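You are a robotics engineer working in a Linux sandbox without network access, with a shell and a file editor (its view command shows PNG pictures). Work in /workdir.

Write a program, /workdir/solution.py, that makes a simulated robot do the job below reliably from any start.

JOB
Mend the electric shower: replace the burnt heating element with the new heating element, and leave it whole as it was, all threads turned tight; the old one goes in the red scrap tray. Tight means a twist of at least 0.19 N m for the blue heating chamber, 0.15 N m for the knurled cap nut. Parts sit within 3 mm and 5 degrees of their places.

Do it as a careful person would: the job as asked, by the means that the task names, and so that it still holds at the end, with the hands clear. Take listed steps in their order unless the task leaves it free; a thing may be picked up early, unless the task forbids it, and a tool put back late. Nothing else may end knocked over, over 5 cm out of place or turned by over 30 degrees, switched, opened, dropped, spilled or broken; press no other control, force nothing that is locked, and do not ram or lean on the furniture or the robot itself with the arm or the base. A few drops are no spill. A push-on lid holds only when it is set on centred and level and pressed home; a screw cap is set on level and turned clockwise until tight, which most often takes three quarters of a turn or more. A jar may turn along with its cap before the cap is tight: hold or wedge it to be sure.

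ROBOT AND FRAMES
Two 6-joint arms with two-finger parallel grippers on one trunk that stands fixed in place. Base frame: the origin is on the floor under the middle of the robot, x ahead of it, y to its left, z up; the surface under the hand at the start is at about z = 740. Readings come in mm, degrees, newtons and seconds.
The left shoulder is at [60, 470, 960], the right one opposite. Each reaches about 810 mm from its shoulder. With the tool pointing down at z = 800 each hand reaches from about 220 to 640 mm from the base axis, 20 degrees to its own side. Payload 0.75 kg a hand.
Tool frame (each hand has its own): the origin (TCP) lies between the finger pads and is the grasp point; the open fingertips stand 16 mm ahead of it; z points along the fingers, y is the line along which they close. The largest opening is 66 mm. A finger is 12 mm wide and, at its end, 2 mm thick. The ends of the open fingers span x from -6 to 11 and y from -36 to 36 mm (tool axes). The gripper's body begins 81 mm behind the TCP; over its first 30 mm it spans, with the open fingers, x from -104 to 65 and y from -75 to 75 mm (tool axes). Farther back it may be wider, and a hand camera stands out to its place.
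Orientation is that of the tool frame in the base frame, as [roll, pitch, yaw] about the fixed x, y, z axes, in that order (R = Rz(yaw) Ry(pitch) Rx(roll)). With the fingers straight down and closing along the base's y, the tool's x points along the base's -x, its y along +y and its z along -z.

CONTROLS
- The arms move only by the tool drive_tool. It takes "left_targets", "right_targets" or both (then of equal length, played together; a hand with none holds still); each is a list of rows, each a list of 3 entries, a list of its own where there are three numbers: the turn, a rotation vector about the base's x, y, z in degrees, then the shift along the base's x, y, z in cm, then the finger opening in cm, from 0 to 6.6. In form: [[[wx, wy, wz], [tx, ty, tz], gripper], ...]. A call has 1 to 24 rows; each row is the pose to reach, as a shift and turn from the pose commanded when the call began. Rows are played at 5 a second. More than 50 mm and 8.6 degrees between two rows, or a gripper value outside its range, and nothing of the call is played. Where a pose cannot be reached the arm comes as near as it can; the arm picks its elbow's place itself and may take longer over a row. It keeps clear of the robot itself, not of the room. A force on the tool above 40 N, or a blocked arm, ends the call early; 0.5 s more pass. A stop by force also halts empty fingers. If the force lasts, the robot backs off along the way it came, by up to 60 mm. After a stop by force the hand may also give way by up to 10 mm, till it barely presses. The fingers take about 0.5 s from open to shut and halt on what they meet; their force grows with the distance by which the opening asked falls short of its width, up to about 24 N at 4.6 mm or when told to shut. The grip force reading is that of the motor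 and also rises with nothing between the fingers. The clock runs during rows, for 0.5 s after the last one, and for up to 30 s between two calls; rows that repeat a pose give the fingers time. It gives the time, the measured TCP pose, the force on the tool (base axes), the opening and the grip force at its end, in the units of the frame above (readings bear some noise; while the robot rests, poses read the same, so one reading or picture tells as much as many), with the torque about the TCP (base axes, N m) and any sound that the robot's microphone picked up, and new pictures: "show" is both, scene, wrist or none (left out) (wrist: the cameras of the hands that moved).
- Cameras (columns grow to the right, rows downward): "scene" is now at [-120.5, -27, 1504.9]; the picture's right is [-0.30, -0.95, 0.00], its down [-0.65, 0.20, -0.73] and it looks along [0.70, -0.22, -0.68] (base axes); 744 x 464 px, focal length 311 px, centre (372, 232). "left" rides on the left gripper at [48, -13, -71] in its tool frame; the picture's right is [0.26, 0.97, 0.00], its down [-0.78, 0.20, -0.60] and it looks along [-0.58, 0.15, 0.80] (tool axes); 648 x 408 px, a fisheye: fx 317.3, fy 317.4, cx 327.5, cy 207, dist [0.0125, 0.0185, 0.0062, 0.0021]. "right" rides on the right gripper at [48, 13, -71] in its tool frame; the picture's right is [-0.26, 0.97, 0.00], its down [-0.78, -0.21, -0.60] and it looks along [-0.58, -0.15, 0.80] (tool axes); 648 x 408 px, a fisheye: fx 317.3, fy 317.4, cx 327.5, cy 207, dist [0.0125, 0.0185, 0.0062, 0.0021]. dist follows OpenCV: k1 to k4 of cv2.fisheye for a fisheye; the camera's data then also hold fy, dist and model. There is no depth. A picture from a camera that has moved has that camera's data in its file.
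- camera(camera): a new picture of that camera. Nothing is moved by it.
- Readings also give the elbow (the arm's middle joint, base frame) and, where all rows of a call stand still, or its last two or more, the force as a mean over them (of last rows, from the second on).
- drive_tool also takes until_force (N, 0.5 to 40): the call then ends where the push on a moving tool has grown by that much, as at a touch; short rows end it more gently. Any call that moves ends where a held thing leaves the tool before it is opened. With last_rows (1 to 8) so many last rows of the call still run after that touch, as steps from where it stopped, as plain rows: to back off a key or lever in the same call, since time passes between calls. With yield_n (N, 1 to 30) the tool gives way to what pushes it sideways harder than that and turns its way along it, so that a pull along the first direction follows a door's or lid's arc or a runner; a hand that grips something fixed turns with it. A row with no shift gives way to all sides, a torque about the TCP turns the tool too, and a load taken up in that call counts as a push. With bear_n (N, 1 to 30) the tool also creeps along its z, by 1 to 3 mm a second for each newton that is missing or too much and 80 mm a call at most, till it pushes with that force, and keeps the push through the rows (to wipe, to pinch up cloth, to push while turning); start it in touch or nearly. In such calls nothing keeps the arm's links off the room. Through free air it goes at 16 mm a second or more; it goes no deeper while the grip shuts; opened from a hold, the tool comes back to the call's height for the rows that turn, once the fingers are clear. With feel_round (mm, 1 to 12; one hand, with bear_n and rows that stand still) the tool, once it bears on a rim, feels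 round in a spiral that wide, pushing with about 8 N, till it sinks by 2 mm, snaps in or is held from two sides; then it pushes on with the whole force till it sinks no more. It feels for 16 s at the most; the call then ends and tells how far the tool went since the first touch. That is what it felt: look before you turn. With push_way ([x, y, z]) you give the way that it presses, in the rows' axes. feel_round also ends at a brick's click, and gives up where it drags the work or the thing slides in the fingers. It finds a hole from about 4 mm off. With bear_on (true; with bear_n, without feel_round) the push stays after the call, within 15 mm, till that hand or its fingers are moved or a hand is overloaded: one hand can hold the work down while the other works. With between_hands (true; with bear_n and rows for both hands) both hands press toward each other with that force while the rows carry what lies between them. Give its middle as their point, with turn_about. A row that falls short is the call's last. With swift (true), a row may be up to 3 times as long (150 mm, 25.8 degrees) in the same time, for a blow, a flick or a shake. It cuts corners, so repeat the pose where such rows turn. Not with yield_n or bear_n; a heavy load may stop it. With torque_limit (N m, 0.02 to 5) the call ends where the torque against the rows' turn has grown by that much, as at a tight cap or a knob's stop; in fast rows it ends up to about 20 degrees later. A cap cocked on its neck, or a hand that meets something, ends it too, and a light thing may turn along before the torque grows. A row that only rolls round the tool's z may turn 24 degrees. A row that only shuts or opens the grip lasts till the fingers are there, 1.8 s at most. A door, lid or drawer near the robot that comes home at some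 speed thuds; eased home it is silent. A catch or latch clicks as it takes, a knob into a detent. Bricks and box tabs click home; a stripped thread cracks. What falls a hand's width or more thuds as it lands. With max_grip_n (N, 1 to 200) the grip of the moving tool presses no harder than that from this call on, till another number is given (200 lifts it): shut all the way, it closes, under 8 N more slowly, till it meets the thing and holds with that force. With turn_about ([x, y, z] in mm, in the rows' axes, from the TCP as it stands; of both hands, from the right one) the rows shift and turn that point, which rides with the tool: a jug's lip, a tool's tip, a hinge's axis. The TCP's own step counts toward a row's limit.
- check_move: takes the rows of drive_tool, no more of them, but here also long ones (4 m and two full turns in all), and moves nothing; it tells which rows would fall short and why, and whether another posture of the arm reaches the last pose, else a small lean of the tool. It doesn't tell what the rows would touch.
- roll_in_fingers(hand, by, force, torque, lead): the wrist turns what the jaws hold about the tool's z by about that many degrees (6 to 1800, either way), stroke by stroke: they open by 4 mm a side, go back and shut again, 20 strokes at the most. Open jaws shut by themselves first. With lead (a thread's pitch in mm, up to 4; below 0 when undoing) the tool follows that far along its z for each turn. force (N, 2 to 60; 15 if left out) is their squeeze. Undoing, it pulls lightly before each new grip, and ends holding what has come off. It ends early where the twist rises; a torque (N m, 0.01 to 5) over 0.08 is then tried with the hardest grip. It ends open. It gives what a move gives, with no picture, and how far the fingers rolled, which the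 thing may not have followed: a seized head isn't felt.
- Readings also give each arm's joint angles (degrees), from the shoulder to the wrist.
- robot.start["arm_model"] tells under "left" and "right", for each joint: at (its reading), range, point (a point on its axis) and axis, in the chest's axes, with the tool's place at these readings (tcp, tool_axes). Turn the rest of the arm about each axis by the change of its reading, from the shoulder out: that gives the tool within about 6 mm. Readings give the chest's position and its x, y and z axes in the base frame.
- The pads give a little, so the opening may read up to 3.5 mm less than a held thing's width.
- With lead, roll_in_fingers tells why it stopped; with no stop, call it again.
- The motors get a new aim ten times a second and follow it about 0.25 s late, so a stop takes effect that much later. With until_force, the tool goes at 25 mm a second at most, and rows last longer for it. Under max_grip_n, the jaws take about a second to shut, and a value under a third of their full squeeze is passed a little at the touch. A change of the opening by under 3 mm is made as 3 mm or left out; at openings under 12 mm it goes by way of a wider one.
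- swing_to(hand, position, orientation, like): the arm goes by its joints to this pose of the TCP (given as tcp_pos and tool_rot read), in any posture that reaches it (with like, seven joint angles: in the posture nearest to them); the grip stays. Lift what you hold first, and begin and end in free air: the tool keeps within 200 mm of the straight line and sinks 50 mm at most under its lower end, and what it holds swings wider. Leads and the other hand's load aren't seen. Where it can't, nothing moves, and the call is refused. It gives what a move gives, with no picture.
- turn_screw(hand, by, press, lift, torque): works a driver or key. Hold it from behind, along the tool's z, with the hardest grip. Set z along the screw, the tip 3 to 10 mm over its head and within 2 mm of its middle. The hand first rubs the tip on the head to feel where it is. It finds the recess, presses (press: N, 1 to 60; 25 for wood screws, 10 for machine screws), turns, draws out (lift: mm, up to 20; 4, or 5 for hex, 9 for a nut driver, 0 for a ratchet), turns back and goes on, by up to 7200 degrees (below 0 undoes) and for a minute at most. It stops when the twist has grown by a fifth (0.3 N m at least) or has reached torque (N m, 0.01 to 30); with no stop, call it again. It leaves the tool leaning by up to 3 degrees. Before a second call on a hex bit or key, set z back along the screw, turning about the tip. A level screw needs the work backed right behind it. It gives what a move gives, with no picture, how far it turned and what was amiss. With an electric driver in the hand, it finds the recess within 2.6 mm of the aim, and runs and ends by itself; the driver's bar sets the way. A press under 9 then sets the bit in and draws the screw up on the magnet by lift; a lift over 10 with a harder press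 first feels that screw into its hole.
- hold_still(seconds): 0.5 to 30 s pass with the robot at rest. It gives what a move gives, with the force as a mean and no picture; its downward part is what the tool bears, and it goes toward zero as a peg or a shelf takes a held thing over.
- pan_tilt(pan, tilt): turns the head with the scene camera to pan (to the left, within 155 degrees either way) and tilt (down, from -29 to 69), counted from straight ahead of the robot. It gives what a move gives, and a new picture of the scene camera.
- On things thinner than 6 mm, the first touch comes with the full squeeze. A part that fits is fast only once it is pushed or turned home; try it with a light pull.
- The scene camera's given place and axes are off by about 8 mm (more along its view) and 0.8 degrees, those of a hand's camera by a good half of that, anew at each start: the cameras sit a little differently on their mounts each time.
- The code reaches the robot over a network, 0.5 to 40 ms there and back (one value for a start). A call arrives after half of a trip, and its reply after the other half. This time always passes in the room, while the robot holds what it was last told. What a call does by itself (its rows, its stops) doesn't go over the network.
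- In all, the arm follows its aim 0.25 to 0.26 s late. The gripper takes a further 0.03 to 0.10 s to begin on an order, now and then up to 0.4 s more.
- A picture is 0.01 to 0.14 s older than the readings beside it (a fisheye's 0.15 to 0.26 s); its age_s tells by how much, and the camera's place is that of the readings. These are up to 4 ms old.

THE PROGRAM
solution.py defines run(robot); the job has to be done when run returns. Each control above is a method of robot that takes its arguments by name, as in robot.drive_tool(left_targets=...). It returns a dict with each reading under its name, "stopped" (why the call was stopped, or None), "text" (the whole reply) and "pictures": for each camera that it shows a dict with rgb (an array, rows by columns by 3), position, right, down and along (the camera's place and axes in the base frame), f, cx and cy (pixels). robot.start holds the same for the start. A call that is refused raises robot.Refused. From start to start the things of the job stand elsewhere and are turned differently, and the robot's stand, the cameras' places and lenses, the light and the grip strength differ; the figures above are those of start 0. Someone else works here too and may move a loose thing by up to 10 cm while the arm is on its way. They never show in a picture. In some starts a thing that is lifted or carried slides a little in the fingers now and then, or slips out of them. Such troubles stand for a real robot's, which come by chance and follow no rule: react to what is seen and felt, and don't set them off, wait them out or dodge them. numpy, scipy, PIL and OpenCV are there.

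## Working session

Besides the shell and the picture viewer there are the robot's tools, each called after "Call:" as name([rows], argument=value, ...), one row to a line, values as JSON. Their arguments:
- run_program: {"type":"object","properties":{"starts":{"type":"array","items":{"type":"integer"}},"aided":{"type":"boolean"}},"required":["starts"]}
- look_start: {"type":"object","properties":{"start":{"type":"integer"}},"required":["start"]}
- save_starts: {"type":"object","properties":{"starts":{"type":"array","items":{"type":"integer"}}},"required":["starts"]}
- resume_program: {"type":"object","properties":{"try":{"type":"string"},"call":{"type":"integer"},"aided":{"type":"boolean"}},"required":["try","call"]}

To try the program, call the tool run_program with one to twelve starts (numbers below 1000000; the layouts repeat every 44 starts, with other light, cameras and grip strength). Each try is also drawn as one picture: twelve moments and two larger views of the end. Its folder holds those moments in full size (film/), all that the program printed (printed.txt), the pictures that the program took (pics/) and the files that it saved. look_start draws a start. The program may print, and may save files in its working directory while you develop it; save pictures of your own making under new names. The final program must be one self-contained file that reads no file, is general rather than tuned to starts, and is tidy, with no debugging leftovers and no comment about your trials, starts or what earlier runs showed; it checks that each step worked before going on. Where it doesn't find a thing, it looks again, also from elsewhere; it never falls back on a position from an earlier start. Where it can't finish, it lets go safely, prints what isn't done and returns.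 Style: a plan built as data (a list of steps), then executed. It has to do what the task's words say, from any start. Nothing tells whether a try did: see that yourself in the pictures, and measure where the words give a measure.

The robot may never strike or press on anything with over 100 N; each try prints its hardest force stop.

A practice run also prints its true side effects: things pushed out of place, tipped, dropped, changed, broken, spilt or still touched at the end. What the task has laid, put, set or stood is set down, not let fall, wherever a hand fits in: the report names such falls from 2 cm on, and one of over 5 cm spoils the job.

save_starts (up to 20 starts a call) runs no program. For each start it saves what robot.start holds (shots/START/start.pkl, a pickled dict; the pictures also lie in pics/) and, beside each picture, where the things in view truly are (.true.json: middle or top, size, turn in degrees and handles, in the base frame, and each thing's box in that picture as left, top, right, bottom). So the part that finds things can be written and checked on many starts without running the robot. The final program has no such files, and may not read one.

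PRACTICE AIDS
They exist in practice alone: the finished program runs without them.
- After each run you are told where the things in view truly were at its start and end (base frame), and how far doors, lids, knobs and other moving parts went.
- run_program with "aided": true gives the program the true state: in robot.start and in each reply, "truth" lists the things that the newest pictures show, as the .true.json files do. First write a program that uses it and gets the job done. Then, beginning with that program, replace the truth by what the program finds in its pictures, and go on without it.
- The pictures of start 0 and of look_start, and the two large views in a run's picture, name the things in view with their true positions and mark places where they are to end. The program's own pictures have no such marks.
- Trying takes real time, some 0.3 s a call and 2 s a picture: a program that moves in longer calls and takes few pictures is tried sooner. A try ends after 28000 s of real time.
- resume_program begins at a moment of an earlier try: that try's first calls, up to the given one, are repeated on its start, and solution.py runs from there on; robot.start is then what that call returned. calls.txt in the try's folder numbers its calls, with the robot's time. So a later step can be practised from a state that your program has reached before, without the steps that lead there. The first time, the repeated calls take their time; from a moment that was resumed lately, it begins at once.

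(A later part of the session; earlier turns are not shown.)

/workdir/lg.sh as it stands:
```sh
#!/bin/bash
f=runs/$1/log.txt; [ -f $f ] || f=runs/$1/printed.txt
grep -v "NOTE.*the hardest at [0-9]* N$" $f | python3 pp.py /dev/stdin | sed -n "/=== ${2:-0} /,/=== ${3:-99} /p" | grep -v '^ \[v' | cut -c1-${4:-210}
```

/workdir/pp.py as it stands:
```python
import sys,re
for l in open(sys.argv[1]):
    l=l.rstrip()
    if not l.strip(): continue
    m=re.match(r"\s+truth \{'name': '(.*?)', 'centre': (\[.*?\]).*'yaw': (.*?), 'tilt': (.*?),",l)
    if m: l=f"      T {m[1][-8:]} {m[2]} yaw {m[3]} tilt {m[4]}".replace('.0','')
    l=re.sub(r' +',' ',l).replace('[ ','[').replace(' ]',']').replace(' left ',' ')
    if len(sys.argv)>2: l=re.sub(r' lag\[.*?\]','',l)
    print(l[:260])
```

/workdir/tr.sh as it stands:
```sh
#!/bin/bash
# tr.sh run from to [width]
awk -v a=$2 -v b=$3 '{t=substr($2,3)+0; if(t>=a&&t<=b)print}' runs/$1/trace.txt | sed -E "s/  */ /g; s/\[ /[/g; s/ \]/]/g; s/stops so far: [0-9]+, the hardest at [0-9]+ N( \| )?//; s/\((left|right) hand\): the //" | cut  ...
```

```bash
            self.move(arm, raised(tool(), 10), step=12)
            arm.settle(raised(tool(), 10), 1.5, 3, 2)
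            if not arm.lower(tool(), 1, 14) or arm.pose[2, 3] > tool()[2, 3] + 8:
                part.lose()
                raise Trouble(f"the fingers did not get down beside the {part.name}")
        else:
            self.come_down(arm, tool())
        self.shut_on(arm, part, grip.width)
        off = arm.pose[:3, 3] - tool()[:3, 3]
        part.pose = shifted(part.pose, arm.pose[:3, 1] * (arm.pose[:3, 1] @ off) + grip.low * off[2] * UP)
        st(arm, "   gripped")  # DEBUG
        self.take_hold(arm, part)
        self.lift(arm)

    def lift(self, arm):
        """Lift the load straight up; out of the shower, till it is clear of it."""
        start, pose = arm.pose, arm.pose @ arm.load.hold
        rise = self.above_shower() - carry(pose, arm.load.bulk)[:, 2].min()
        self.move(arm, raised(start, 16), step=4)
        if rise > 18 and self.over_shower(arm.load, pose):
            self.move(arm, raised(start, rise), step=10)

    def let_go(self, arm, opening, pose):
        part, arm.load = arm.load, None
        arm.relax()
        arm.grip(opening)
        part.pose = pose

    def carry_over(self, route, opening):
        """Carry the load over the best goal of a route, or else over any free spot; gives that goal."""
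        arm, part = route.arm, route.arm.load
        standing = (arm.pose @ part.hold)[2, 2] > 0.7
        for way in (route, Route(0, arm, (), standing), Route(0, arm, (), not standing)):
            goal = self.best_goal(way, part, part.hold, opening)[1]
            if goal is not None:
                self.reach_out(arm, raised(goal @ inv(part.hold), HOVER))
                return goal
        raise Trouble(f"there is no room for the {part.name}")

    def set_down(self, route, opening):
        """Carry the load to a goal, lower it till it rests, and let go. One that hangs askew is looked for afterward."""
        arm, part = route.arm, route.arm.load
        goal, tray = self.carry_over(route, opening), self.tray.pose
        seen = not route.to_tray or self.place_tray(arm.look())
        if route.to_tray and norm(gap(tray, self.tray.pose)[:2]) > 3:
            goal = self.carry_over(route, opening)
        planned = goal @ inv(part.hold)
        seen &= self.measure_hold(arm)
        tool = goal @ inv(part.hold)
        sure = seen and norm(gap(planned, tool)[3:]) < 20 and self.rate(arm, tool, opening, [part], 12 * UP) < np.inf
        if sure:
            self.move(arm, raised(tool, 12), step=12)
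        else:
            tool = planned
        landed = arm.lower(tool, 1 if sure else HOVER - 4, 16)
        st(arm, f"   set down {tool[:3, 3]} {sure}")  # DEBUG
        if not landed or arm.width < 6:
            self.check(arm)
            self.bench.shun(goal[:3, 3])
            raise Trouble(f"the {part.name} did not come to rest")
        off = arm.pose[:3, 3] - tool[:3, 3]
        self.let_go(arm, opening, shifted(goal, off * [1, 1, 0]))
        if not sure or off[2] > 10:
            part.lose()
        self.move(arm, raised(tool, max(0, off[2]) + HOVER + 5), step=12)

    def transfer(self, part, routes):
        """Move a part by the best of some routes; tells whether there was one."""
        route, grip = self.choose(part, routes)
        if route is not None:
            self.pick_up(route.arm, part, grip)
            self.set_down(route, grip.opening)
        return route is not None

    # ---- after trouble

    def put_away(self, arm):
        if arm.load and arm.width > 6:
            self.lift(arm)
            self.set_down(Route(0, arm, (), (arm.pose @ arm.load.hold)[2, 2] > 0.7), min(arm.width + 20, OPEN))

    def lower_in_place(self, arm):
        if arm.load and arm.width > 6:
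            height = carry(arm.pose @ arm.load.hold, arm.load.bulk)[:, 2].min() - BENCH
            arm.lower(raised(arm.pose, -height), height, 12)

    def open_and_rise(self, arm):
        part, arm.load = arm.load, None
        if part:
            part.lose(arm.pose @ part.hold)
        if part or arm.pose[2, 3] < 1000:
            arm.relax()
            arm.grip(min(max(arm.width + 12, arm.opening), OPEN))
            arm.follow(arm.upward(arm.joints, arm.pose[2, 3] + HOVER))

    def recover(self):
        """Set down what a hand still holds, at worst where it is; open the hands and lift them clear."""
        for arm, remedy in product(self.arms, (self.put_away, self.put_away, self.lower_in_place, self.open_and_rise)):
            try:
                remedy(arm)
            except (Trouble, self.robot.Refused) as trouble:
                print(f"trouble (letting go): {trouble}")


E
cat > src/h_job.py <<'E'
# ---------------------------------------------------------------- the job

STROKE_END = 160.0
# Height over the plate's holes, roll, outward lean and sideways lean of the tool.
PLATE_VIEWS = ((95, 0, 0, 0), (80, -75, 0, 0), (80, 0, 0, 18), (80, 0, 15, 0), (80, 0, 0, -18), (80, 75, 0, 0),
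               (70, 0, 0, 0), (120, 0, 25, 0), (120, 50, 0, 0), (120, -50, 0, 0))


class Job(Hands):
    """The steps of the repair. Each starts from whatever state the parts are in, so it can be repeated."""

    def __init__(self, robot):
        self.nut = Nut("cap nut", NUT, tone=(-0.1, 0, 0.05))
        self.plate = Plate("spray plate", PLATE, tone=(0.3, 0.45, 0.55))
        self.chamber = Chamber("heating chamber", CHAMBER, tone=(-0.3, 0.15, 0.45))
        self.burnt = Element("burnt element", ELEMENT, tone=(-0.5, -0.45, -0.4))
        self.new = Element("new element", ELEMENT, tone=(0.25, 0.35, 0.35))
        super().__init__(robot, [self.burnt, self.new, self.chamber, self.plate, self.nut])

    # ---- getting to know the bench

    def place_shower(self, pose):
        self.base.pose = self.socket.pose = pose
        for part in (self.burnt, self.chamber, self.plate, self.nut):
            part.pose, part.fitted = self.seat_of(part), True

    def find_the_shower(self):
        self.clear_hands()
        for pan, tilt in ((8, 54), (30, 56), (-15, 50)):
            view = self.scene(self.robot.pan_tilt(pan=pan, tilt=tilt))
            pose = find_shower(view)
            if pose is not None:
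                self.place_shower(pose)
                self.tray.pose = find_tray(view)
                self.bench.read(view)
                return
        raise Trouble("the shower is not in sight")

    def plate_view(self, arm, holes, height, roll, lean, side):
        """Tool pose for a look at the plate; from afar it leans more, rolled round so that its camera looks down."""
        for extra in (0, 15, 30, 42):
            rolled = np.copysign(150 - 0.6 * abs(roll), roll + side) if extra > 15 else roll
            tool = arm.facing(holes[:3, 3] + height * UP, rolled, lean + extra)
            tool[:3, :3] = turn(side * level(heading(tool[:3, 3] - arm.shoulder))) @ tool[:3, :3]
            if norm(gap(tool, arm.within_reach(tool))[:2]) < 95:
                break
        return arm.within_reach(tool)

    def calibrate_on_plate(self, arm):
        """Look at the plate from several sides and fit the errors of an arm to that; gives the plate's pose or None."""
        plate, sightings = self.plate, []
        holes = plate.pose @ plate.holes
        for attitude in PLATE_VIEWS:
            tool = self.plate_view(arm, holes, *attitude)
            if len(sightings) < 7 and self.rate(arm, tool, OPEN, back=0 * UP) < np.inf:
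                self.reach_out(arm, tool)
                view = arm.look()
                pose = plate.sight([view], [holes @ inv(plate.holes)], 24 if sightings else 36, None)[0]
                if pose is not None:
                    sightings.append((view, inv(view.pose) @ pose @ plate.holes))
                if pose is not None and len(sightings) == 1:
                    holes = frame(rot_z(heading(pose[:, 0])), np.r_[(pose @ plate.holes)[:2, 3], holes[2, 3]])
        return calibrate(arm, sightings, holes) @ inv(plate.holes) if len(sightings) >= 4 else None

    def measure_the_shower(self):
        """The plate's holes place the shower exactly and calibrate the left arm."""
        pose = self.calibrate_on_plate(self.left)
        if pose is None:
            raise Trouble("the spray plate cannot be made out")
        self.plate.yaw, shift = heading(pose[:, 0]), (pose[:3, 3] - self.base.pose[:3, 3]) * [1, 1, 0]
        print("shower at", desc(pose), "shift", shift)  # DEBUG
        self.scene_shift += shift
        self.place_shower(shifted(self.base.pose, shift))
        self.survey()

    def match_the_right_arm(self):
        """Where the right hand can see the plate too, calibrate it so that it agrees with the left."""
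        pose = self.calibrate_on_plate(self.right)
        if pose is not None:
            self.right.stand = self.plate.pose @ inv(pose)
            print("right stand", desc(self.right.stand), gap(pose, self.plate.pose))  # DEBUG

    # ---- taking apart

    def set_aside(self, part, may_wait=False):
        """Get a part, from the shower or wherever it is, to stand where the left hand can take it from above."""
        left, right = self.arms
        from_above = self.cheapest_grip(left, part, part.grips()[::2])
        for _ in range(7):
            if part.pose is None:
                self.find(part)
            if part.fitted and part.pitch:
                self.unscrew(part)
                self.set_down(Route(0, left, (), True, later=from_above), part.opening)
                continue
            if part.pose[2, 2] > 0.99 and not self.over_shower(part, part.pose) and from_above(part.pose) < np.inf:
                return
            raising, flat = part.raising_grips(), part.flat_grips()
            to_raise, to_shift = (self.cheapest_grip(left, part, grips)
                                  for grips in (raising, sorted(flat, key=lambda grip: grip.cost)[:2]))
            routes = [Route(0, left, raising, True, later=from_above),
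                      Route(25, left, flat, False, later=to_raise),
                      Route(30, right, [] if part.lying else raising, True, later=from_above),
                      Route(45, right, flat, False, later=lambda pose: min(to_raise(pose), 25 + to_shift(pose)))]
            if not self.transfer(part, routes):
                if may_wait:
                    return
                if not part.fitted:
                    part.lose()
                raise Trouble(f"no hand can get at the {part.name}")
        raise Trouble(f"the {part.name} will not stand")

    def regrip(self, part, angle):
        """Open, wind the wrist to an angle, and take the part on its thread again."""
        arm = self.left
        tool = arm.wound(carry(part.pose, [0, 0, part.grip]), angle)
        arm.grip(part.opening)
        if norm(gap(arm.pose, tool)[:3]) > 12:
            self.reach_out(arm, raised(tool, HOVER))
            arm.settle(arm.within_reach(raised(tool, HOVER)), 1.5, 4)
            self.come_down(arm, tool, 1.8, 2.2)
        else:
            arm.roll(angle)
            self.check(arm)
            arm.settle(tool, 1.8, 2.2)
        self.shut_on(arm, part, part.width)

    def comes_off(self, part):
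        """A light pull on the part that the left hand grips on its thread."""
        arm = self.left
        start = arm.pose
        arm.follow(arm.line(raised(start, 11), 4), free=False)
        rise = arm.pose[2, 3] - start[2, 3]
        st(arm, f"   pulled {rise:.1f}")  # DEBUG
        if arm.width < 6:
            arm.load = None
            part.lose(self.seat_of(part))
            raise Trouble(f"the {part.name} slipped from the fingers")
        if rise > 3.5 and rise + arm.force[2] > -2:
            return True
        arm.relax()
        return False

    def unscrew(self, part):
        """Turn a part off its thread and lift it clear."""
        arm, rise = self.left, part.pitch * 2 * STROKE_END / 360
        for _ in range(part.turns + 5):
            self.regrip(part, -STROKE_END)
            hold = inv(arm.pose) @ part.pose
            arm.roll(STROKE_END, sink=-rise)
            self.check(arm)
            part.pose = raised(part.pose, min(rise, self.seat_of(part)[2, 3] + part.pitch * part.turns - part.pose[2, 3]))
            if self.comes_off(part):
                part.pose = arm.pose @ hold
                self.take_hold(arm, part)
                self.lift(arm)
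                return
        raise Trouble(f"the {part.name} does not come off")

    def note_the_socket(self):
        """The burnt element shows how the pins stand."""
        arm, part, yaws = self.left, self.burnt, []
        for roll in (0, 80, -80):
            self.reach_out(arm, arm.facing(part.pose[:3, 3] + 85 * UP, roll))
            pose = part.sight_at_rest(arm.look(), [part.swung(yaw) for yaw in range(0, 180, 6)], 1.5, 0.3)
            yaws += [] if pose is None else [heading(pose[:, 0])]
            for yaw in yaws[:-1]:
                if abs(wrap(yaws[-1] - yaw, 180)) < 6:
                    part.yaw = self.new.yaw = yaw + wrap(yaws[-1] - yaw, 180) / 2
                    part.pose = self.seat_of(part)
                    return
        raise Trouble("the burnt element cannot be made out")

    def in_tray(self, part):
        return self.tray.pose is not None and distance_to(TRAY_HOLLOW, carry(inv(self.tray.pose), part.middle())) < -3

    def scrap(self, part):
        """Put a part in the tray, and see that it lies there."""
        left, right = self.arms
        for _ in range(5):
            if part.pose is None:
                self.find(part)
            if self.in_tray(part):
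                part.lose()
                view = self.look_for(part, np.r_[part.last_seen[:2], BENCH + TRAY_FLOOR], 18)
                if view is None:
                    raise Trouble(f"the {part.name} is not where it was put")
                if not self.place_tray(view):
                    self.survey()
                if self.in_tray(part):
                    return
            if self.tray.pose is None:
                self.survey()
            if self.tray.pose is None:
                raise Trouble("the tray is not in sight")
            grips, standing = (part.flat_grips(), False) if part.lying else (part.grips((0, 15, 30, 45, 55)), True)
            routes = [Route(0, left, grips, standing, True),
                      Route(60, right, [] if part.fitted else grips, standing, True),
                      Route(120, left, grips, standing, later=self.cheapest_grip(right, part, grips[:48:5]))]
            if not self.transfer(part, routes):
                raise Trouble(f"no hand gets the {part.name} to the tray")
        raise Trouble(f"the {part.name} does not stay in the tray")

    # ---- putting together

    def aligned(self, part, seat, hold):
        """Tool pose that has a part, held so, on a seat; for a thread, upright and wound back."""
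        if not part.pitch:
            return seat @ inv(hold)
        tool = self.left.wound(seat[:3, 3], STROKE_END)
        return shifted(tool, seat[:3, 3] - (tool @ hold)[:3, 3])

    def fetch(self, part):
        """Take up a part and bring it over its seat; gives the seat, turned as suits the hand."""
        arm, options = self.left, [(np.inf, None, None)]
        self.set_aside(part)
        for grip, yaw in product(part.grips(), (0, 180) if part is self.new else (0,)):
            seat = self.seat_of(part) @ frame(rot_z(yaw))
            tool = self.aligned(part, seat, inv(grip.tool))
            cost = self.rate_grip(arm, part, part.pose, grip) + self.rate(arm, tool, grip.opening, [part], 0 * UP)
            if cost < np.inf:
                options.append((cost + abs(arm.solve(tool)[5] - arm.solve(part.pose @ grip.tool)[5]) / 25, grip, seat))
        _, grip, seat = cheapest(options)
        if grip is None:
            raise Trouble(f"the {part.name} cannot be brought to the shower")
        self.pick_up(arm, part, grip)
        self.reach_out(arm, raised(self.aligned(part, seat, part.hold), self.above_shower() - seat[2, 3]))
        return seat

    def set_on(self, part):
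        """Fetch a part and lower it onto its seat, or the start of its thread; the hand keeps hold of it."""
        arm, seat, threaded = self.left, self.fetch(part), part.pitch * part.turns

        def is_on():
            return (arm.pose @ part.hold)[2, 3] < seat[2, 3] + threaded + 3.5 and arm.width > 6

        for _ in range(3):
            if not self.measure_hold(arm) or part.pitch and slope(part.hold) > 4:
                raise Trouble(f"the {part.name} lies askew in the fingers")
            tool = self.aligned(part, seat, part.hold)
            arm.settle(arm.within_reach(raised(tool, arm.pose[2, 3] - tool[2, 3])), 1.5, 4, 3)
            self.move(arm, raised(tool, part.meets + 9), step=5, until_force=10)
            arm.settle(raised(tool, part.meets + 3.5), 0.6, 2.2)
            st(arm, f"   over {tool[:3, 3]}")  # DEBUG
            arm.lower(raised(tool, threaded), part.meets - threaded, 6)
            st(arm, f"   on {tool[2, 3] + threaded:.1f}")  # DEBUG
            if not is_on():
                self.measure_hold(arm)
            if not is_on():
                arm.play([arm.command] * 3, bear_n=8, feel_round=3)
                st(arm, f"   felt")  # DEBUG
            if is_on():
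                return
            self.move(arm, raised(tool, part.meets + 16), step=6)
        raise Trouble(f"the {part.name} does not go on")

    def leave(self, part):
        """Let go of a part that is home and rise clear; if it does not sit right, take it off again."""
        arm, seat = self.left, self.seat_of(part)
        self.let_go(arm, part, part.opening, seat)
        part.fitted = True
        self.move(arm, arm.wound(seat[:3, 3] + (part.grip + HOVER + 5) * UP, arm.joints[5]), step=12)

        def sits_right():
            return pose is not None and np.abs(pose[:3, 3] - seat[:3, 3]).max() < 2.5 and slope(pose) < 3.5

        view = arm.look()
        pose = part.sight([view], [seat], 0, [2, 2, 3, 2, 2, 4])[0]
        print("   seated?", None if pose is None else gap(seat, pose))  # DEBUG
        if not sits_right():
            views = self.second_view(part, part.middle(), view)
            pose = part.sight(views, [seat, raised(seat, 5)], 6, [2, 2, 3, 4, 4, 4])[0]
            print("   seated??", None if pose is None else gap(seat, pose))  # DEBUG
        if pose is not None and not sits_right():
            part.pose = pose
            self.set_aside(part)
            raise Trouble(f"the {part.name} did not sit right")

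    def plug_in(self, part):
        arm = self.left
        arm.snapped = False
        self.set_on(part)
        arm.bear(24)
        if not arm.snapped:
            arm.bear(32)
        st(arm, f"   pressed {arm.snapped}")  # DEBUG
        self.leave(part)

    def lay_on(self, part):
        self.set_on(part)
        self.leave(part)

    def tighten(self, part):
        """Turn on in small steps till the twist is there; tells whether it came before the wrist's end."""
        arm = self.left
        for _ in range(20):
            if arm.joints[5] < 3 - STROKE_END:
                break
            arm.roll(arm.command[5] - 2.5)
            st(arm, f"   tighten {arm.joints[5]:.1f}")  # DEBUG
            if arm.torque[2] > part.tight:
                return True
        return False

    def screw_on(self, part):
        """Screw a part on, briskly while its thread is known to have turns to go, and tighten it."""
        arm, seat = self.left, self.seat_of(part)
        if part.pose is None:
            self.find(part)
        if part.fitted:
            height, brisk = part.pose[2, 3] - seat[2, 3], 0
            self.regrip(part, STROKE_END)
            self.take_hold(arm, part)
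        else:
            height, brisk = part.pitch * part.turns, part.turns * 360 - 50
            self.set_on(part)
        arm.bear(5)
        for stroke in range(part.turns + 6):
            if stroke:
                self.regrip(part, STROKE_END)
            start = arm.joints[5]
            for end, step in ((np.clip(start - brisk, -STROKE_END, start), 22), (-STROKE_END, 8), (-STROKE_END, 8)):
                if arm.joints[5] - end > 5 and not (arm.stopped and arm.joints[5] < start - 1):
                    arm.roll(end, step, part.pitch * (arm.joints[5] - end) / 360, torque_limit=0.15)
            st(arm, f"   stroke to {arm.joints[5]:.1f}")  # DEBUG
            tight = bool(arm.stopped) and self.tighten(part)
            if tight:
                print("   turns left", (brisk + 50 - start + arm.joints[5]) / 360)  # DEBUG
                self.leave(part)
                return
            height, brisk = height - part.pitch * (start - arm.joints[5]) / 360, brisk - (start - arm.joints[5])
            if not stroke and self.comes_off(part):
                raise Trouble(f"the {part.name} did not catch its thread")
            arm.load, part.pose, part.fitted = None, raised(seat, max(0, height)), True
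        self.set_aside(part)
        raise Trouble(f"the {part.name} does not come tight")

    def clear_hands(self):
        for arm in self.arms:
            self.park(arm)


def attempt(job, title, step, details):
    """Try a step a few times, with the hands freed after each failure; tells whether it worked."""
    for _ in range(5):
        try:
            step(*details)
            return True
        except (Trouble, job.robot.Refused) as trouble:
            print(f"trouble ({title}): {trouble}")
            job.recover()
    return False


def run(robot):
    robot = Proxy(robot)  # DEBUG
    job = Job(robot)
    plan = [
        ("find the shower", job.find_the_shower, ()),
        ("measure the shower", job.measure_the_shower, ()),
        ("match the right arm to the left", job.match_the_right_arm, ()),
        ("stand the new element ready", job.set_aside, (job.new, True)),
        ("take off the cap nut", job.set_aside, (job.nut,)),
        ("take off the spray plate", job.set_aside, (job.plate,)),
        ("take off the heating chamber", job.set_aside, (job.chamber,)),
        ("see how the burnt element sits", job.note_the_socket, ()),
        ("put the burnt element in the scrap tray", job.scrap, (job.burnt,)),
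        ("plug in the new element", job.plug_in, (job.new,)),
        ("screw on the heating chamber", job.screw_on, (job.chamber,)),
        ("set on the spray plate", job.lay_on, (job.plate,)),
        ("screw on the cap nut", job.screw_on, (job.nut,)),
        ("take the hands clear", job.clear_hands, ()),
    ]
    first = resume(job, robot)  # DEBUG
    for number, (title, step, details) in enumerate(plan):
        if number < first: continue  # DEBUG
        if checkpoint(job, robot, number, title): return  # DEBUG
        if not attempt(job, title, step, details):
            print("not done:", "; ".join(title for title, _, _ in plan[number:]))
            attempt(job, *plan[-1])
            return
        print("done:", title)
    print(SPENT)  # DEBUG
E
python3 - <<'E'
from ed import *
sub('g_hands.py','''    def let_go(self, arm, opening, pose):
        part, arm.load = arm.load, None
        arm.relax()
        arm.grip(opening)
        part.pose = pose
''','''    def let_go(self, arm, part, opening, pose):
        arm.relax()
        arm.grip(opening)
        arm.load, part.pose = None, pose
''')
sub('g_hands.py','self.let_go(arm, opening, shifted','self.let_go(arm, part, opening, shifted')
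sub('a_geom.py','self.tool = self.width = self.joints = None','self.arm = self.joints = self.tool = self.width = None')
sub('b_arm.py','view.joints, view.tool, view.width = self.joints, self.pose, self.width','view.arm, view.joints, view.tool, view.width = self, self.joints, self.pose, self.width')
sub('dbg.py',"    d = dict(view.__dict__)\n","    d = dict(view.__dict__); d.pop('arm', None)\n")
sub('dbg.py',"('pose', 'fitted', 'hold', 'last_seen')","('pose', 'fitted', 'hold', 'last_seen', 'yaw')")
sub('dbg.py',"bench=plain(job.bench, ('things', 'tones')), shift=job.scene_shift, yaws={p.name: y for p, y in job.yaws.items()})","bench=plain(job.bench, ('things', 'tones', 'view', 'first_view')), shift=job.scene_shift,\n                views=[v and plain(v, ('tones',)) for v in (job.bench.first_view, job.bench.view)])")
sub('dbg.py',"    for p in job.yaws: job.yaws[p] = d['yaws'][p.name]\n","""    def mk(x):
        if x is None: return None
        v = View.__new__(View); v.__dict__.update(x); return v
    job.bench.first_view, job.bench.view = map(mk, d['views'])
""")
sub('dbg.py',"def resume(job, robot):","    return number >= STOP\nSTOP = 99\ndef resume(job, robot):")
E
cat > inj.py <<'E'

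# injected slips (practice only)
_follow = Arm.follow
INJ = dict(left=2, rng=None)
def follow(self, path, free=True, **options):
    if INJ['rng'] is None: INJ['rng'] = np.random.default_rng(int(abs(sum(self.robot.start['left_tcp_pos'])) * 10))
    rng = INJ['rng']
    if self.load and INJ['left'] and self.width > 6 and len(path) >= 3 and self.load.name in NAMES and rng.random() < CHANCE:
        INJ['left'] -= 1
        k = rng.integers(1, len(path) + 1)
        _follow(self, path[:k], free, **options)
        print('trouble INJECT', self.load.name, ((self.pose @ self.load.hold)[:3, 3] - JOB[0].base.pose[:3, 3]).round())
        self.play([self.command] * 4, min(self.width + 7, OPEN)); self.play([self.command] * 4); self.play([self.command] * 3, 0)
        return
    _follow(self, path, free, **options)
Arm.follow = follow
JOB = []
_init = Job.__init__
def init(self, robot): _init(self, robot); JOB.append(self)
Job.__init__ = init
NAMES = ('cap nut', 'spray plate', 'heating chamber', 'burnt element', 'new element'); CHANCE = 0.09
E
./mk.sh && python3 -m pyflakes solution.py 2>&1 | head -20; wc -l solution.py
```

```text
python3.13: No module named pyflakes
1965 solution.py
```

Call:
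run_program(starts=[0,6,13,9], aided=true)

```text
start 0: the program ran to its end; ended at 817 s after 519 calls; force stops 0; side effects: none; picture: runs/021_start0/film.png
truly, at the start (base frame, mm): grey spray plate middle [425.0, 45.0, 840.0], turned -90.0 degrees; new heating element middle [297.0, -214.0, 749.0], turned 53.0 degrees; knurled cap nut middle [425.0, 45.0, 868.0], turned -90.0 degrees; scrap top [417.0, -110.0, 744.0], turned 44.0 degrees; red scrap tray middle [417.0, -110.0, 752.0], turned 44.0 degrees; red grommet middle [480.0, -360.0, 749.0], turned -90.0 degrees; notched timber block middle [310.0, -400.0, 765.0], turned -86.0 degrees; punched steel stud middle [465.0, -440.0, 757.0], turned -3.0 degrees; leaflet middle [616.0, 43.0, 873.0], turned -93.0 degrees
truly, at the end (base frame, mm): grey spray plate middle [426.0, 45.0, 840.0], turned -108.0 degrees; knurled cap nut middle [425.0, 45.0, 868.0], turned 168.0 degrees; burnt heating element middle [415.0, -111.0, 767.0], turned -141.0 degrees; scrap top [417.0, -110.0, 744.0], turned 44.0 degrees; notched timber block middle [310.0, -400.0, 765.0], turned -86.0 degrees; punched steel stud middle [465.0, -440.0, 757.0], turned -3.0 degrees; yellow conduit middle [394.0, -635.0, 762.0], turned -90.0 degrees; head track middle [310.0, -660.0, 755.0], turned -92.0 degrees; red grommet middle [480.0, -360.0, 749.0], turned -90.0 degrees
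trouble (stand the new element ready): the new element slipped from the fingers
trouble (set on the spray plate): the spray plate slipped from the fingers
trouble (set on the spray plate): the spray plate slipped from the fingers
trouble (set on the spray plate): the spray plate slipped from the fingers

start 6: the program ran to its end; ended at 378 s after 228 calls; force stops 5, the hardest at 51 N; side effects: none; picture: runs/021_start6/film.png
truly, at the start (base frame, mm): grey spray plate middle [269.0, 262.0, 840.0], turned -45.0 degrees; new heating element middle [275.0, 45.0, 749.0], turned -46.0 degrees; knurled cap nut middle [269.0, 262.0, 868.0], turned -45.0 degrees; scrap top [402.0, 97.0, 744.0], turned -3.0 degrees; leaflet middle [476.0, 413.0, 873.0], turned -53.0 degrees; head track middle [686.0, -318.0, 755.0], turned -47.0 degrees; notched timber block middle [502.0, -134.0, 765.0], turned -41.0 degrees; red scrap tray middle [402.0, 97.0, 752.0], turned -3.0 degrees
truly, at the end (base frame, mm): grey spray plate middle [269.0, 262.0, 840.0], turned -45.0 degrees; new heating element middle [316.0, 133.0, 763.0], turned 170.0 degrees; knurled cap nut middle [269.0, 262.0, 876.0], turned 91.0 degrees; scrap top [402.0, 97.0, 744.0], turned -3.0 degrees; leaflet middle [476.0, 413.0, 873.0], turned -53.0 degrees
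trouble (take off the cap nut): the cap nut slipped from the fingers
trouble (take off the cap nut): no hand can get at the cap nut
trouble (take off the cap nut): no hand can get at the cap nut
trouble (take off the cap nut): the cap nut slipped from the fingers
trouble (take off the cap nut): no hand can get at the cap nut
not done: take off the cap nut; take off the spray plate; take off the heating chamber; see how the burnt elem

start 13: the program ran to its end; ended at 822 s after 362 calls; force stops 0; side effects: none; picture: runs/021_start13/film.png
truly, at the start (base frame, mm): grey spray plate middle [375.0, -5.0, 840.0], turned -90.0 degrees; new heating element middle [262.0, 45.0, 749.0], turned -21.0 degrees; knurled cap nut middle [375.0, -5.0, 868.0], turned -90.0 degrees; scrap top [316.0, -173.0, 744.0], turned -156.0 degrees; red scrap tray middle [316.0, -173.0, 752.0], turned -156.0 degrees; red grommet middle [430.0, -410.0, 749.0], turned -90.0 degrees; notched timber block middle [260.0, -450.0, 765.0], turned -86.0 degrees; leaflet middle [604.0, -2.0, 873.0], turned -82.0 degrees
truly, at the end (base frame, mm): grey spray plate middle [341.0, 233.0, 758.0], turned -89.0 degrees; new heating element middle [262.0, 45.0, 749.0], turned -21.0 degrees; blue heating chamber middle [224.0, 122.0, 780.0], turned -33.0 degrees; knurled cap nut middle [379.0, 143.0, 750.0], turned -53.0 degrees; burnt heating element middle [314.0, -170.0, 767.0], turned -159.0 degrees; scrap top [316.0, -173.0, 744.0], turned -156.0 degrees; notched timber block middle [260.0, -450.0, 765.0], turned -86.0 degrees; punched steel stud middle [415.0, -490.0, 757.0], turned -3.0 degrees; red grommet middle [430.0, -410.0, 749.0], turned -90.0 degrees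; yellow conduit middle [344.0, -685.0, 762.0], turned -90.0 degrees; head track middle [260.0, -710.0, 755.0], turned -92.0 degrees; red scrap tray middle [316.0, -173.0, 752.0], turned -156.0 degrees
trouble (plug in the new element): no hand can get at the new element
trouble (plug in the new element): no hand can get at the new element
trouble (plug in the new element): no hand can get at the new element
trouble (plug in the new element): no hand can get at the new element
trouble (plug in the new element): no hand can get at the new element
not done: plug in the new element; screw on the heating chamber; set on the spray plate; screw on the cap nut;

start 9: the program ran to its end; ended at 718 s after 447 calls; force stops 0; side effects: none; picture: runs/021_start9/film.png
truly, at the start (base frame, mm): grey spray plate middle [425.0, 45.0, 840.0], turned -90.0 degrees; new heating element middle [559.0, -58.0, 749.0], turned 16.0 degrees; knurled cap nut middle [425.0, 45.0, 868.0], turned -90.0 degrees; scrap top [368.0, -206.0, 744.0], turned -64.0 degrees; red scrap tray middle [368.0, -206.0, 752.0], turned -64.0 degrees; notched timber block middle [310.0, -400.0, 765.0], turned -86.0 degrees; red grommet middle [480.0, -360.0, 749.0], turned -90.0 degrees; punched steel stud middle [465.0, -440.0, 757.0], turned -3.0 degrees; leaflet middle [713.0, -39.0, 873.0], turned -86.0 degrees
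truly, at the end (base frame, mm): grey spray plate middle [425.0, 44.0, 840.0], turned -90.0 degrees; knurled cap nut middle [425.0, 45.0, 868.0], turned 175.0 degrees; burnt heating element middle [348.0, -206.0, 767.0], turned -142.0 degrees; scrap top [368.0, -206.0, 744.0], turned -64.0 degrees; notched timber block middle [310.0, -400.0, 765.0], turned -86.0 degrees; punched steel stud middle [465.0, -440.0, 757.0], turned -3.0 degrees; yellow conduit middle [394.0, -635.0, 762.0], turned -90.0 degrees; head track middle [310.0, -660.0, 755.0], turned -92.0 degrees; red grommet middle [480.0, -360.0, 749.0], turned -90.0 degrees; red scrap tray middle [368.0, -206.0, 752.0], turned -64.0 degrees
trouble (stand the new element ready): the new element needs another grip
```

```bash
cd /workdir; ./lg.sh 021_start0 2 3 200 | grep -v '^      T' | head -70; echo ......; ./lg.sh 021_start0 11 12 200 | head -120
```

```text
=== 2 match the right arm to the left: call 30 t=None cpu=3
 sight spray plate p[424.76 46.53 828.82] z[-0.03 0. 1.] yaw4.2
done: match the right arm to the left
=== 3 stand the new element ready: call 34 t=None cpu=3
......
=== 11 set on the spray plate: call 343 t=None cpu=31
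 sight spray plate p[317.98 283.2 739.9] z[0. -0. 1.] yaw19.8
 gripped t=548.5 p[318.71 281.57 784.29] tilt[0.31 -0.39] F[-0.8 1. -0.3] T[-0.05 -0.08 0.] w43.0
 T grey spray plate [317.0, 278.0, 759.0] yaw -71.0 tilt 0
 NOTE 549.9 stopped in row 6 (left hand): the held thing the tool; the commanded pose is now the measured one
trouble (set on the spray plate): the spray plate slipped from the fingers
tray 0.75 [426. -106.] 135.0
patches [(array([326., 284.]), -0.89, array([-0.01, -0.02, -0.01]))]
 sight spray plate p[317.38 281.81 739.65] z[0. 0. 1.] yaw20.1
 sight spray plate p[317.34 281.4 739.68] z[0. -0. 1.] yaw20.1
 gripped t=585.0 p[318.25 280.68 779.83] tilt[-0.13 0.01] F[0.4 -0.4 0.7] T[0.02 0.2 -0.06] w43.0
 T grey spray plate [318.0, 276.0, 759.0] yaw -71.0 tilt 0
 NOTE 589.5 heard: thud | stopped in row 11 (left hand): the held thing the tool; the commanded pose is now the measured one
trouble (set on the spray plate): the spray plate slipped from the fingers
tray 0.76 [426. -106.] 135.0
patches [(array([376., 222.]), -0.84, array([0.01, -0.01, -0.01]))]
 sight spray plate p[367.13 219.42 739.78] z[0. -0. 1.] yaw10.9
 sight spray plate p[366.95 219.01 739.71] z[0. 0. 1.] yaw10.9
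 gripped t=619.7 p[367.56 219.56 782.09] tilt[-0.07 0.2] F[0.8 -1.3 0.3] T[0. -0.01 0.04] w43.0
 T grey spray plate [366.0, 214.0, 759.0] yaw -80.0 tilt 0
 NOTE 622.9 stopped in row 5 (left hand): the held thing the tool; the commanded pose is now the measured one
trouble (set on the spray plate): the spray plate slipped from the fingers
tray 0.76 [426. -106.] 135.0
patches [(array([374., 222.]), -0.93, array([0. , -0.01, -0.01]))]
 sight spray plate p[363.59 220.66 739.54] z[0. -0. 1.] yaw15.0
 sight spray plate p[363.62 220.36 739.63] z[0. 0. 1.] yaw15.0
 gripped t=654.4 p[363.19 220.76 781.93] tilt[0.13 -0.13] F[-0.9 0. 0.1] T[0.03 0.03 -0.01] w43.0
 T grey spray plate [362.0, 215.0, 759.0] yaw -76.0 tilt 0
 sight spray plate p[430.32 53.16 874.23] z[-0.01 -0. 1.] yaw-3.4
 hold changed by [0.17 -0.38 -2.76 0.05 0.01 -4.08]
 over [428.45 52.71 866.05] t=670.0 p[426.38 54.43 892.88] tilt[-0.26 0.26] F[-1.2 0.5 0.4] T[-0.03 -0.07 0.03] w42.8
 T grey spray plate [423.0, 47.0, 867.0] yaw -90.0 tilt 1
 on 866.1 t=672.3 p[429.07 51.63 889.12] tilt[0.12 -0.16] F[1.4 -2.3 -0.9] T[0.07 0.07 0.02] w42.8
 T grey spray plate [426.0, 44.0, 863.0] yaw -90.0 tilt 0
 sight spray plate p[429.59 50.79 844.15] z[-0. -0. 1.] yaw0.7
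 hold changed by [0.02 -0.02 0. -0. -0.03 -0.06]
 NOTE 692.9 the tool went since the first touch: [-0.8, 2.7, -1.1]
 felt t=692.9 p[428.19 54.32 864.81] tilt[1.34 -2.28] F[-0.2 -2.7 11.1] T[0.05 0.19 -0.02] w42.0
 T grey spray plate [426.0, 45.0, 840.0] yaw -95.0 tilt 0
 sight spray plate p[430.07 52.07 820.84] z[-0. 0. 1.] yaw-16.9
 seated? [1.1 0.23 -0.16 -0.05 -0.03 -17.55]
done: set on the spray plate
=== 12 screw on the cap nut: call 444 t=None cpu=35
```

```bash
cd /workdir && ./tr.sh 021_start0 656 700 260; echo; ./tr.sh 021_start0 546 551 260;  ./tr.sh 021_start0 583 590 260; ./tr.sh 021_start0 618 624 260
```

```text
#422 t=656.1 l n6 p[362.91 220.88 798.09] z[-0. -0. -1.] j[39.4 24.1 110.4 2.6 44.5 -6.9] lag[0.05 2.02 0.62 -0.12 0.08 0.39] F[0.4 0.1 -1.9] T[-0.03 -0.08 0.01] w43.0 
#423 t=660.0 l n17 p[428.02 50.04 929.7] z[0.01 -0.01 -1.] j[48.7 45. 44.8 2.7 88.4 -12.2] lag[0.06 1.59 -1.03 -0.06 0.99 0.22] F[0.4 -1.1 0.1] T[0.05 0.03 0.02] w42.8 
#424 t=660.9 l n2 p[429.63 53.93 919.66] z[0.01 -0. -1.] j[48.5 45. 46.6 2.4 87.1 -12.3] lag[0.08 -0.04 0.76 -0.03 -0.31 0.12] F[1.4 -0.6 0.8] T[0.05 0.06 -0.02] w42.8 
#425 t=661.6 l n1 p[429.62 53.97 919.28] z[0.01 -0. -1.] j[48.5 45. 46.6 2.3 87.1 -12.3] lag[0.19 0.31 0.01 0.16 0.25 0.19] F[0.2 -0.8 -0.4] T[0.05 0.02 -0.07] w42.8 
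#427 t=662.6 l n2 p[427.6 53.93 917.65] z[-0. 0. -1.] j[48.5 45.1 46.9 2.6 87.1 -8.] lag[-0.14 0.14 1.3 -0.14 -0.33 -0.04] F[-3.4 3.9 -1.4] T[-0.04 -0.05 0.] w42.8 
#428 t=664.2 l n5 {'until_force': 10} p[428.06 52.78 903.63] z[0. -0.01 -1.] j[48.6 45.1 49.4 2.6 84. -8.2] lag[-0.07 -0.06 0.33 -0.17 0.07 0.17] F[0.2 0.3 0.4] T[0.04 -0.02 0.03] w42.8 
#429 t=665.1 l n2 p[428.53 51.99 898.3] z[0.01 -0.01 -1.] j[48.6 45.4 49.9 2.6 83.1 -8.3] lag[-0.06 0.07 0.04 -0.14 0.1 0.07] F[0.4 -0.2 0.9] T[0.09 0.05 0.04] w42.8 
#430 t=666.1 l n2 p[426.92 53.52 894.37] z[-0.01 0. -1.] j[48.6 45.8 50. 2.7 83.6 -8.3] lag[-0.07 0.67 0.02 0.43 0.12 -0.4] F[-1. 0. -0.2] T[-0.04 -0.03 0.] w42.8 
#431 t=667.0 l n2 p[429.15 52.76 890.96] z[0.01 -0. -1.] j[48.6 45.8 50.6 2.3 82.3 -7.9] lag[-0.04 0.7 0.61 -0.01 -0.52 -0.01] F[0.5 -0.1 -0.4] T[-0.01 0.07 0.04] w42.8 
#432 t=667.9 l n2 p[426.28 54.29 895.56] z[-0.01 0. -1.] j[48.5 45.8 49.8 2.9 84.1 -8.5] lag[0.13 2.12 0.67 0.14 0.6 -0.14] F[-0.6 0.8 -2.3] T[-0.04 -0.04 0.01] w42.8 
#433 t=668.9 l n2 p[430.73 51.03 898.39] z[0.01 -0.01 -1.] j[48.5 45.5 49.7 2.5 82.7 -8.] lag[-0.15 1.88 0.61 0.12 -0.32 -0.03] F[2.5 -1.4 -1.1] T[-0.05 0. 0.02] w42.8 
#434 t=670.0 l n2 p[426.38 54.43 892.88] z[-0. 0. -1.] j[48.6 45.6 50.7 2.6 83.1 -8.1] lag[-0.05 0.21 0.83 -0.16 -0.37 0.23] F[-1.2 0.5 0.4] T[-0.03 -0.07 0.03] w42.8 
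#435 t=671.1 l n3 p[428.54 51.57 889.52] z[-0. -0. -1.] j[48.6 46.2 50.1 2.7 82.6 -8.3] lag[0.21 0.67 -0.73 -0.05 0.7 0.05] F[-0.3 0.1 0.1] T[0.07 0.04 -0.01] w42.8 
#436 t=672.3 l n3 p[429.07 51.63 889.12] z[0. -0. -1.] j[48.6 46.3 50.1 2.6 82.4 -8.] lag[0.2 2.2 -1.29 0.2 1.34 -0.05] F[1.4 -2.3 -0.9] T[0.07 0.07 0.02] w42.8 
#437 t=673.0 l n1 p[429.03 51.67 889.2] z[0. -0. -1.] j[48.6 46.2 50.2 2.6 82.4 -8.] lag[0.2 2.17 -1.24 0.2 1.32 -0.05] F[0.6 -2.3 -0.9] T[0.06 0.08 0.] w42.8 
#439 t=692.9 l n3 {'bear_n': 8, 'feel_round': 3} p[428.19 54.32 864.81] z[0.02 -0.04 -1.] j[48.3 44.4 58.3 3.1 73.7 -8.2] lag[0.02 1.15 0.33 0.04 0.08 -0.02] F[-0.2 -2.7 11.1] T[0.05 0.19 -0.02] w42.0 the left tool went since the first touch: [-0.8, 2.7, -1.1]
#440 t=693.7 l n1 p[428.18 54.32 864.77] z[0.02 -0.04 -1.] j[48.3 44.4 58.4 3.1 73.6 -8.2] lag[0.03 1.11 0.41 0.04 -0.01 -0.02] F[-0.2 -3. 10.6] T[0. 0.19 -0.02] w42.0 
#441 t=696.0 l n2 p[433.99 62.81 861.07] z[0.02 -0.03 -1.] j[47.4 44.4 59.1 2.8 73.4 -8.3] lag[-0.89 1.17 1. -0.3 -0.15 -0.16] F[-0.7 -2.1 3.7] T[-0.01 0.13 -0.01] w62.4 
#442 t=697.5 l n5 p[434.75 64.7 884.03] z[-0.01 0.03 -1.] j[47.5 46.5 50.7 2. 83.3 -8.4] lag[-1.24 0.63 2.78 -0.38 -1.05 -0.25] F[-4.3 4. -0.5] T[-0.05 -0.03 -0.03] w62.2 
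#443 t=698.3 l n1 p[434.84 64.71 884.03] z[-0.01 0.03 -1.] j[47.5 46.5 50.7 2. 83.3 -8.4] lag[-0.13 0.3 0.69 0.22 -0.16 -0.22] F[-4.6 3.2 -0.2] T[-0.06 -0.04 0.01] w62.2 

#354 t=546.1 l n2 p[317.11 284.89 779.72] z[-0.01 0.01 -1.] j[35.9 17.6 127.9 2.3 34.1 -5.4] lag[-0.18 0.72 -0.11 -0.05 0.08 0.1] F[0.8 -0.7 3.] T[0.01 0.04 0.] w61.5 
#355 t=547.1 l n2 p[318.88 281.41 784.2] z[0.01 -0.01 -1.] j[36. 16.8 128. 2.9 33.7 -6.] lag[-0.06 1.59 -0.04 0.15 0.15 -0.12] F[2.1 -2.1 -2.3] T[0.03 0.07 -0.02] w61.5 
#356 t=548.5 l n2 p[318.71 281.57 784.29] z[0.01 -0.01 -1.] j[36. 16.8 128. 2.8 33.8 -6.] lag[0.04 1.14 0.31 -0.03 0.18 0.] F[-0.8 1. -0.3] T[-0.05 -0.08 0.] w43.0 
#357 t=549.9 l n6 p[317.9 282.42 800.28] z[0. -0.01 -1.] j[35.9 14. 127.8 2.8 36.9 -6.] lag[0. 0. 0. 0. 0. 0.] F[-0.6 0.3 -1.6] T[-0.01 -0.06 0.03] w0.0 stopped in row 6 held thing left the tool; the commanded pose is now the measured one
#358 t=550.7 l n1 p[318.58 281.96 801.31] z[0. -0.01 -1.] j[35.9 13.9 127.6 2.8 37.1 -6.] lag[0.02 1.05 0.18 0.03 0.24 -0.02] F[-0.1 -0.1 -2.3] T[-0.01 0. 0.01] w0.0 
#380 t=583.6 l n2 p[317.37 281.01 779.48] z[-0.01 0. -1.] j[36.2 17.8 127.6 2.9 33.9 -5.6] lag[0.11 0.83 0.45 0.18 -0.13 -0.31] F[-2.5 0.8 5.3] T[0.04 -0.15 0.03] w61.9 
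#381 t=585.0 l n2 p[318.25 280.68 779.83] z[-0. 0. -1.] j[36.2 17.8 127.5 2.7 33.8 -5.5] lag[0.05 1.12 0.26 -0.17 -0.01 0.08] F[0.4 -0.4 0.7] T[0.02 0.2 -0.06] w43.0 
#382 t=586.7 l n6 p[319.17 280.83 796.84] z[0. 0. -1.] j[36.2 14.9 127.2 2.5 36.8 -5.1] lag[0.02 1.83 0.69 -0.4 -0.17 0.46] F[1. 0.1 -3.1] T[-0.07 -0.05 0.03] w43.0 
#383 t=589.5 l n19 p[389.54 178.12 953.78] z[-0.01 0.01 -1.] j[41.5 18.2 85.7 2.7 76.1 -8.2] lag[0. 0. 0. 0. 0. 0.] F[-2.6 1.7 0.] T[-0.04 0. 0.] w0.0 heard: thud | stopped in row 11 held thing left the tool; the commanded pose is now the measured one
#400 t=618.3 l n7 {'until_force': 12} p[367.35 219.7 782.31] z[-0. 0. -1.] j[39.2 26.9 109.4 2.4 43. -11.] lag[-0.16 0.33 -0.28 0.06 0.79 0.44] F[-0.4 -0.1 1.3] T[0.01 0.03 0.02] w61.9 
#401 t=619.7 l n2 p[367.56 219.56 782.09] z[-0. 0. -1.] j[39.2 26.9 109.5 2.4 42.8 -11.] lag[0.02 1.16 0.37 0.04 -0.1 -0.02] F[0.8 -1.3 0.3] T[0. -0.01 0.04] w43.0 
#402 t=621.4 l n6 p[367.4 219.03 798.99] z[-0. -0. -1.] j[39.2 24.6 109.2 2.7 45.2 -11.2] lag[-0. 1.83 0.77 0.3 -0.21 -0.24] F[-0.4 1.1 -3.] T[-0.04 -0.04 -0.03] w43.0 
#403 t=622.9 l n17 p[367.49 219.59 900.15] z[0.01 0. -1.] j[39.3 13.4 103.9 2.3 61.6 -10.4] lag[0. 0. 0. 0. 0. 0.] F[0.2 -0.8 -2.5] T[-0.05 -0.04 0.01] w0.0 stopped in row 5 held thing left the tool; the commanded pose is now the measured one
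#404 t=623.6 l n1 p[367.72 219.29 901.8] z[0.01 -0. -1.] j[39.2 13.1 103.8 2.5 61.7 -10.6] lag[-0.05 0.95 0.27 0.23 0.12 -0.21] F[1.1 -1.9 -1.5] T[0.05 0. 0.] w0.0 
```

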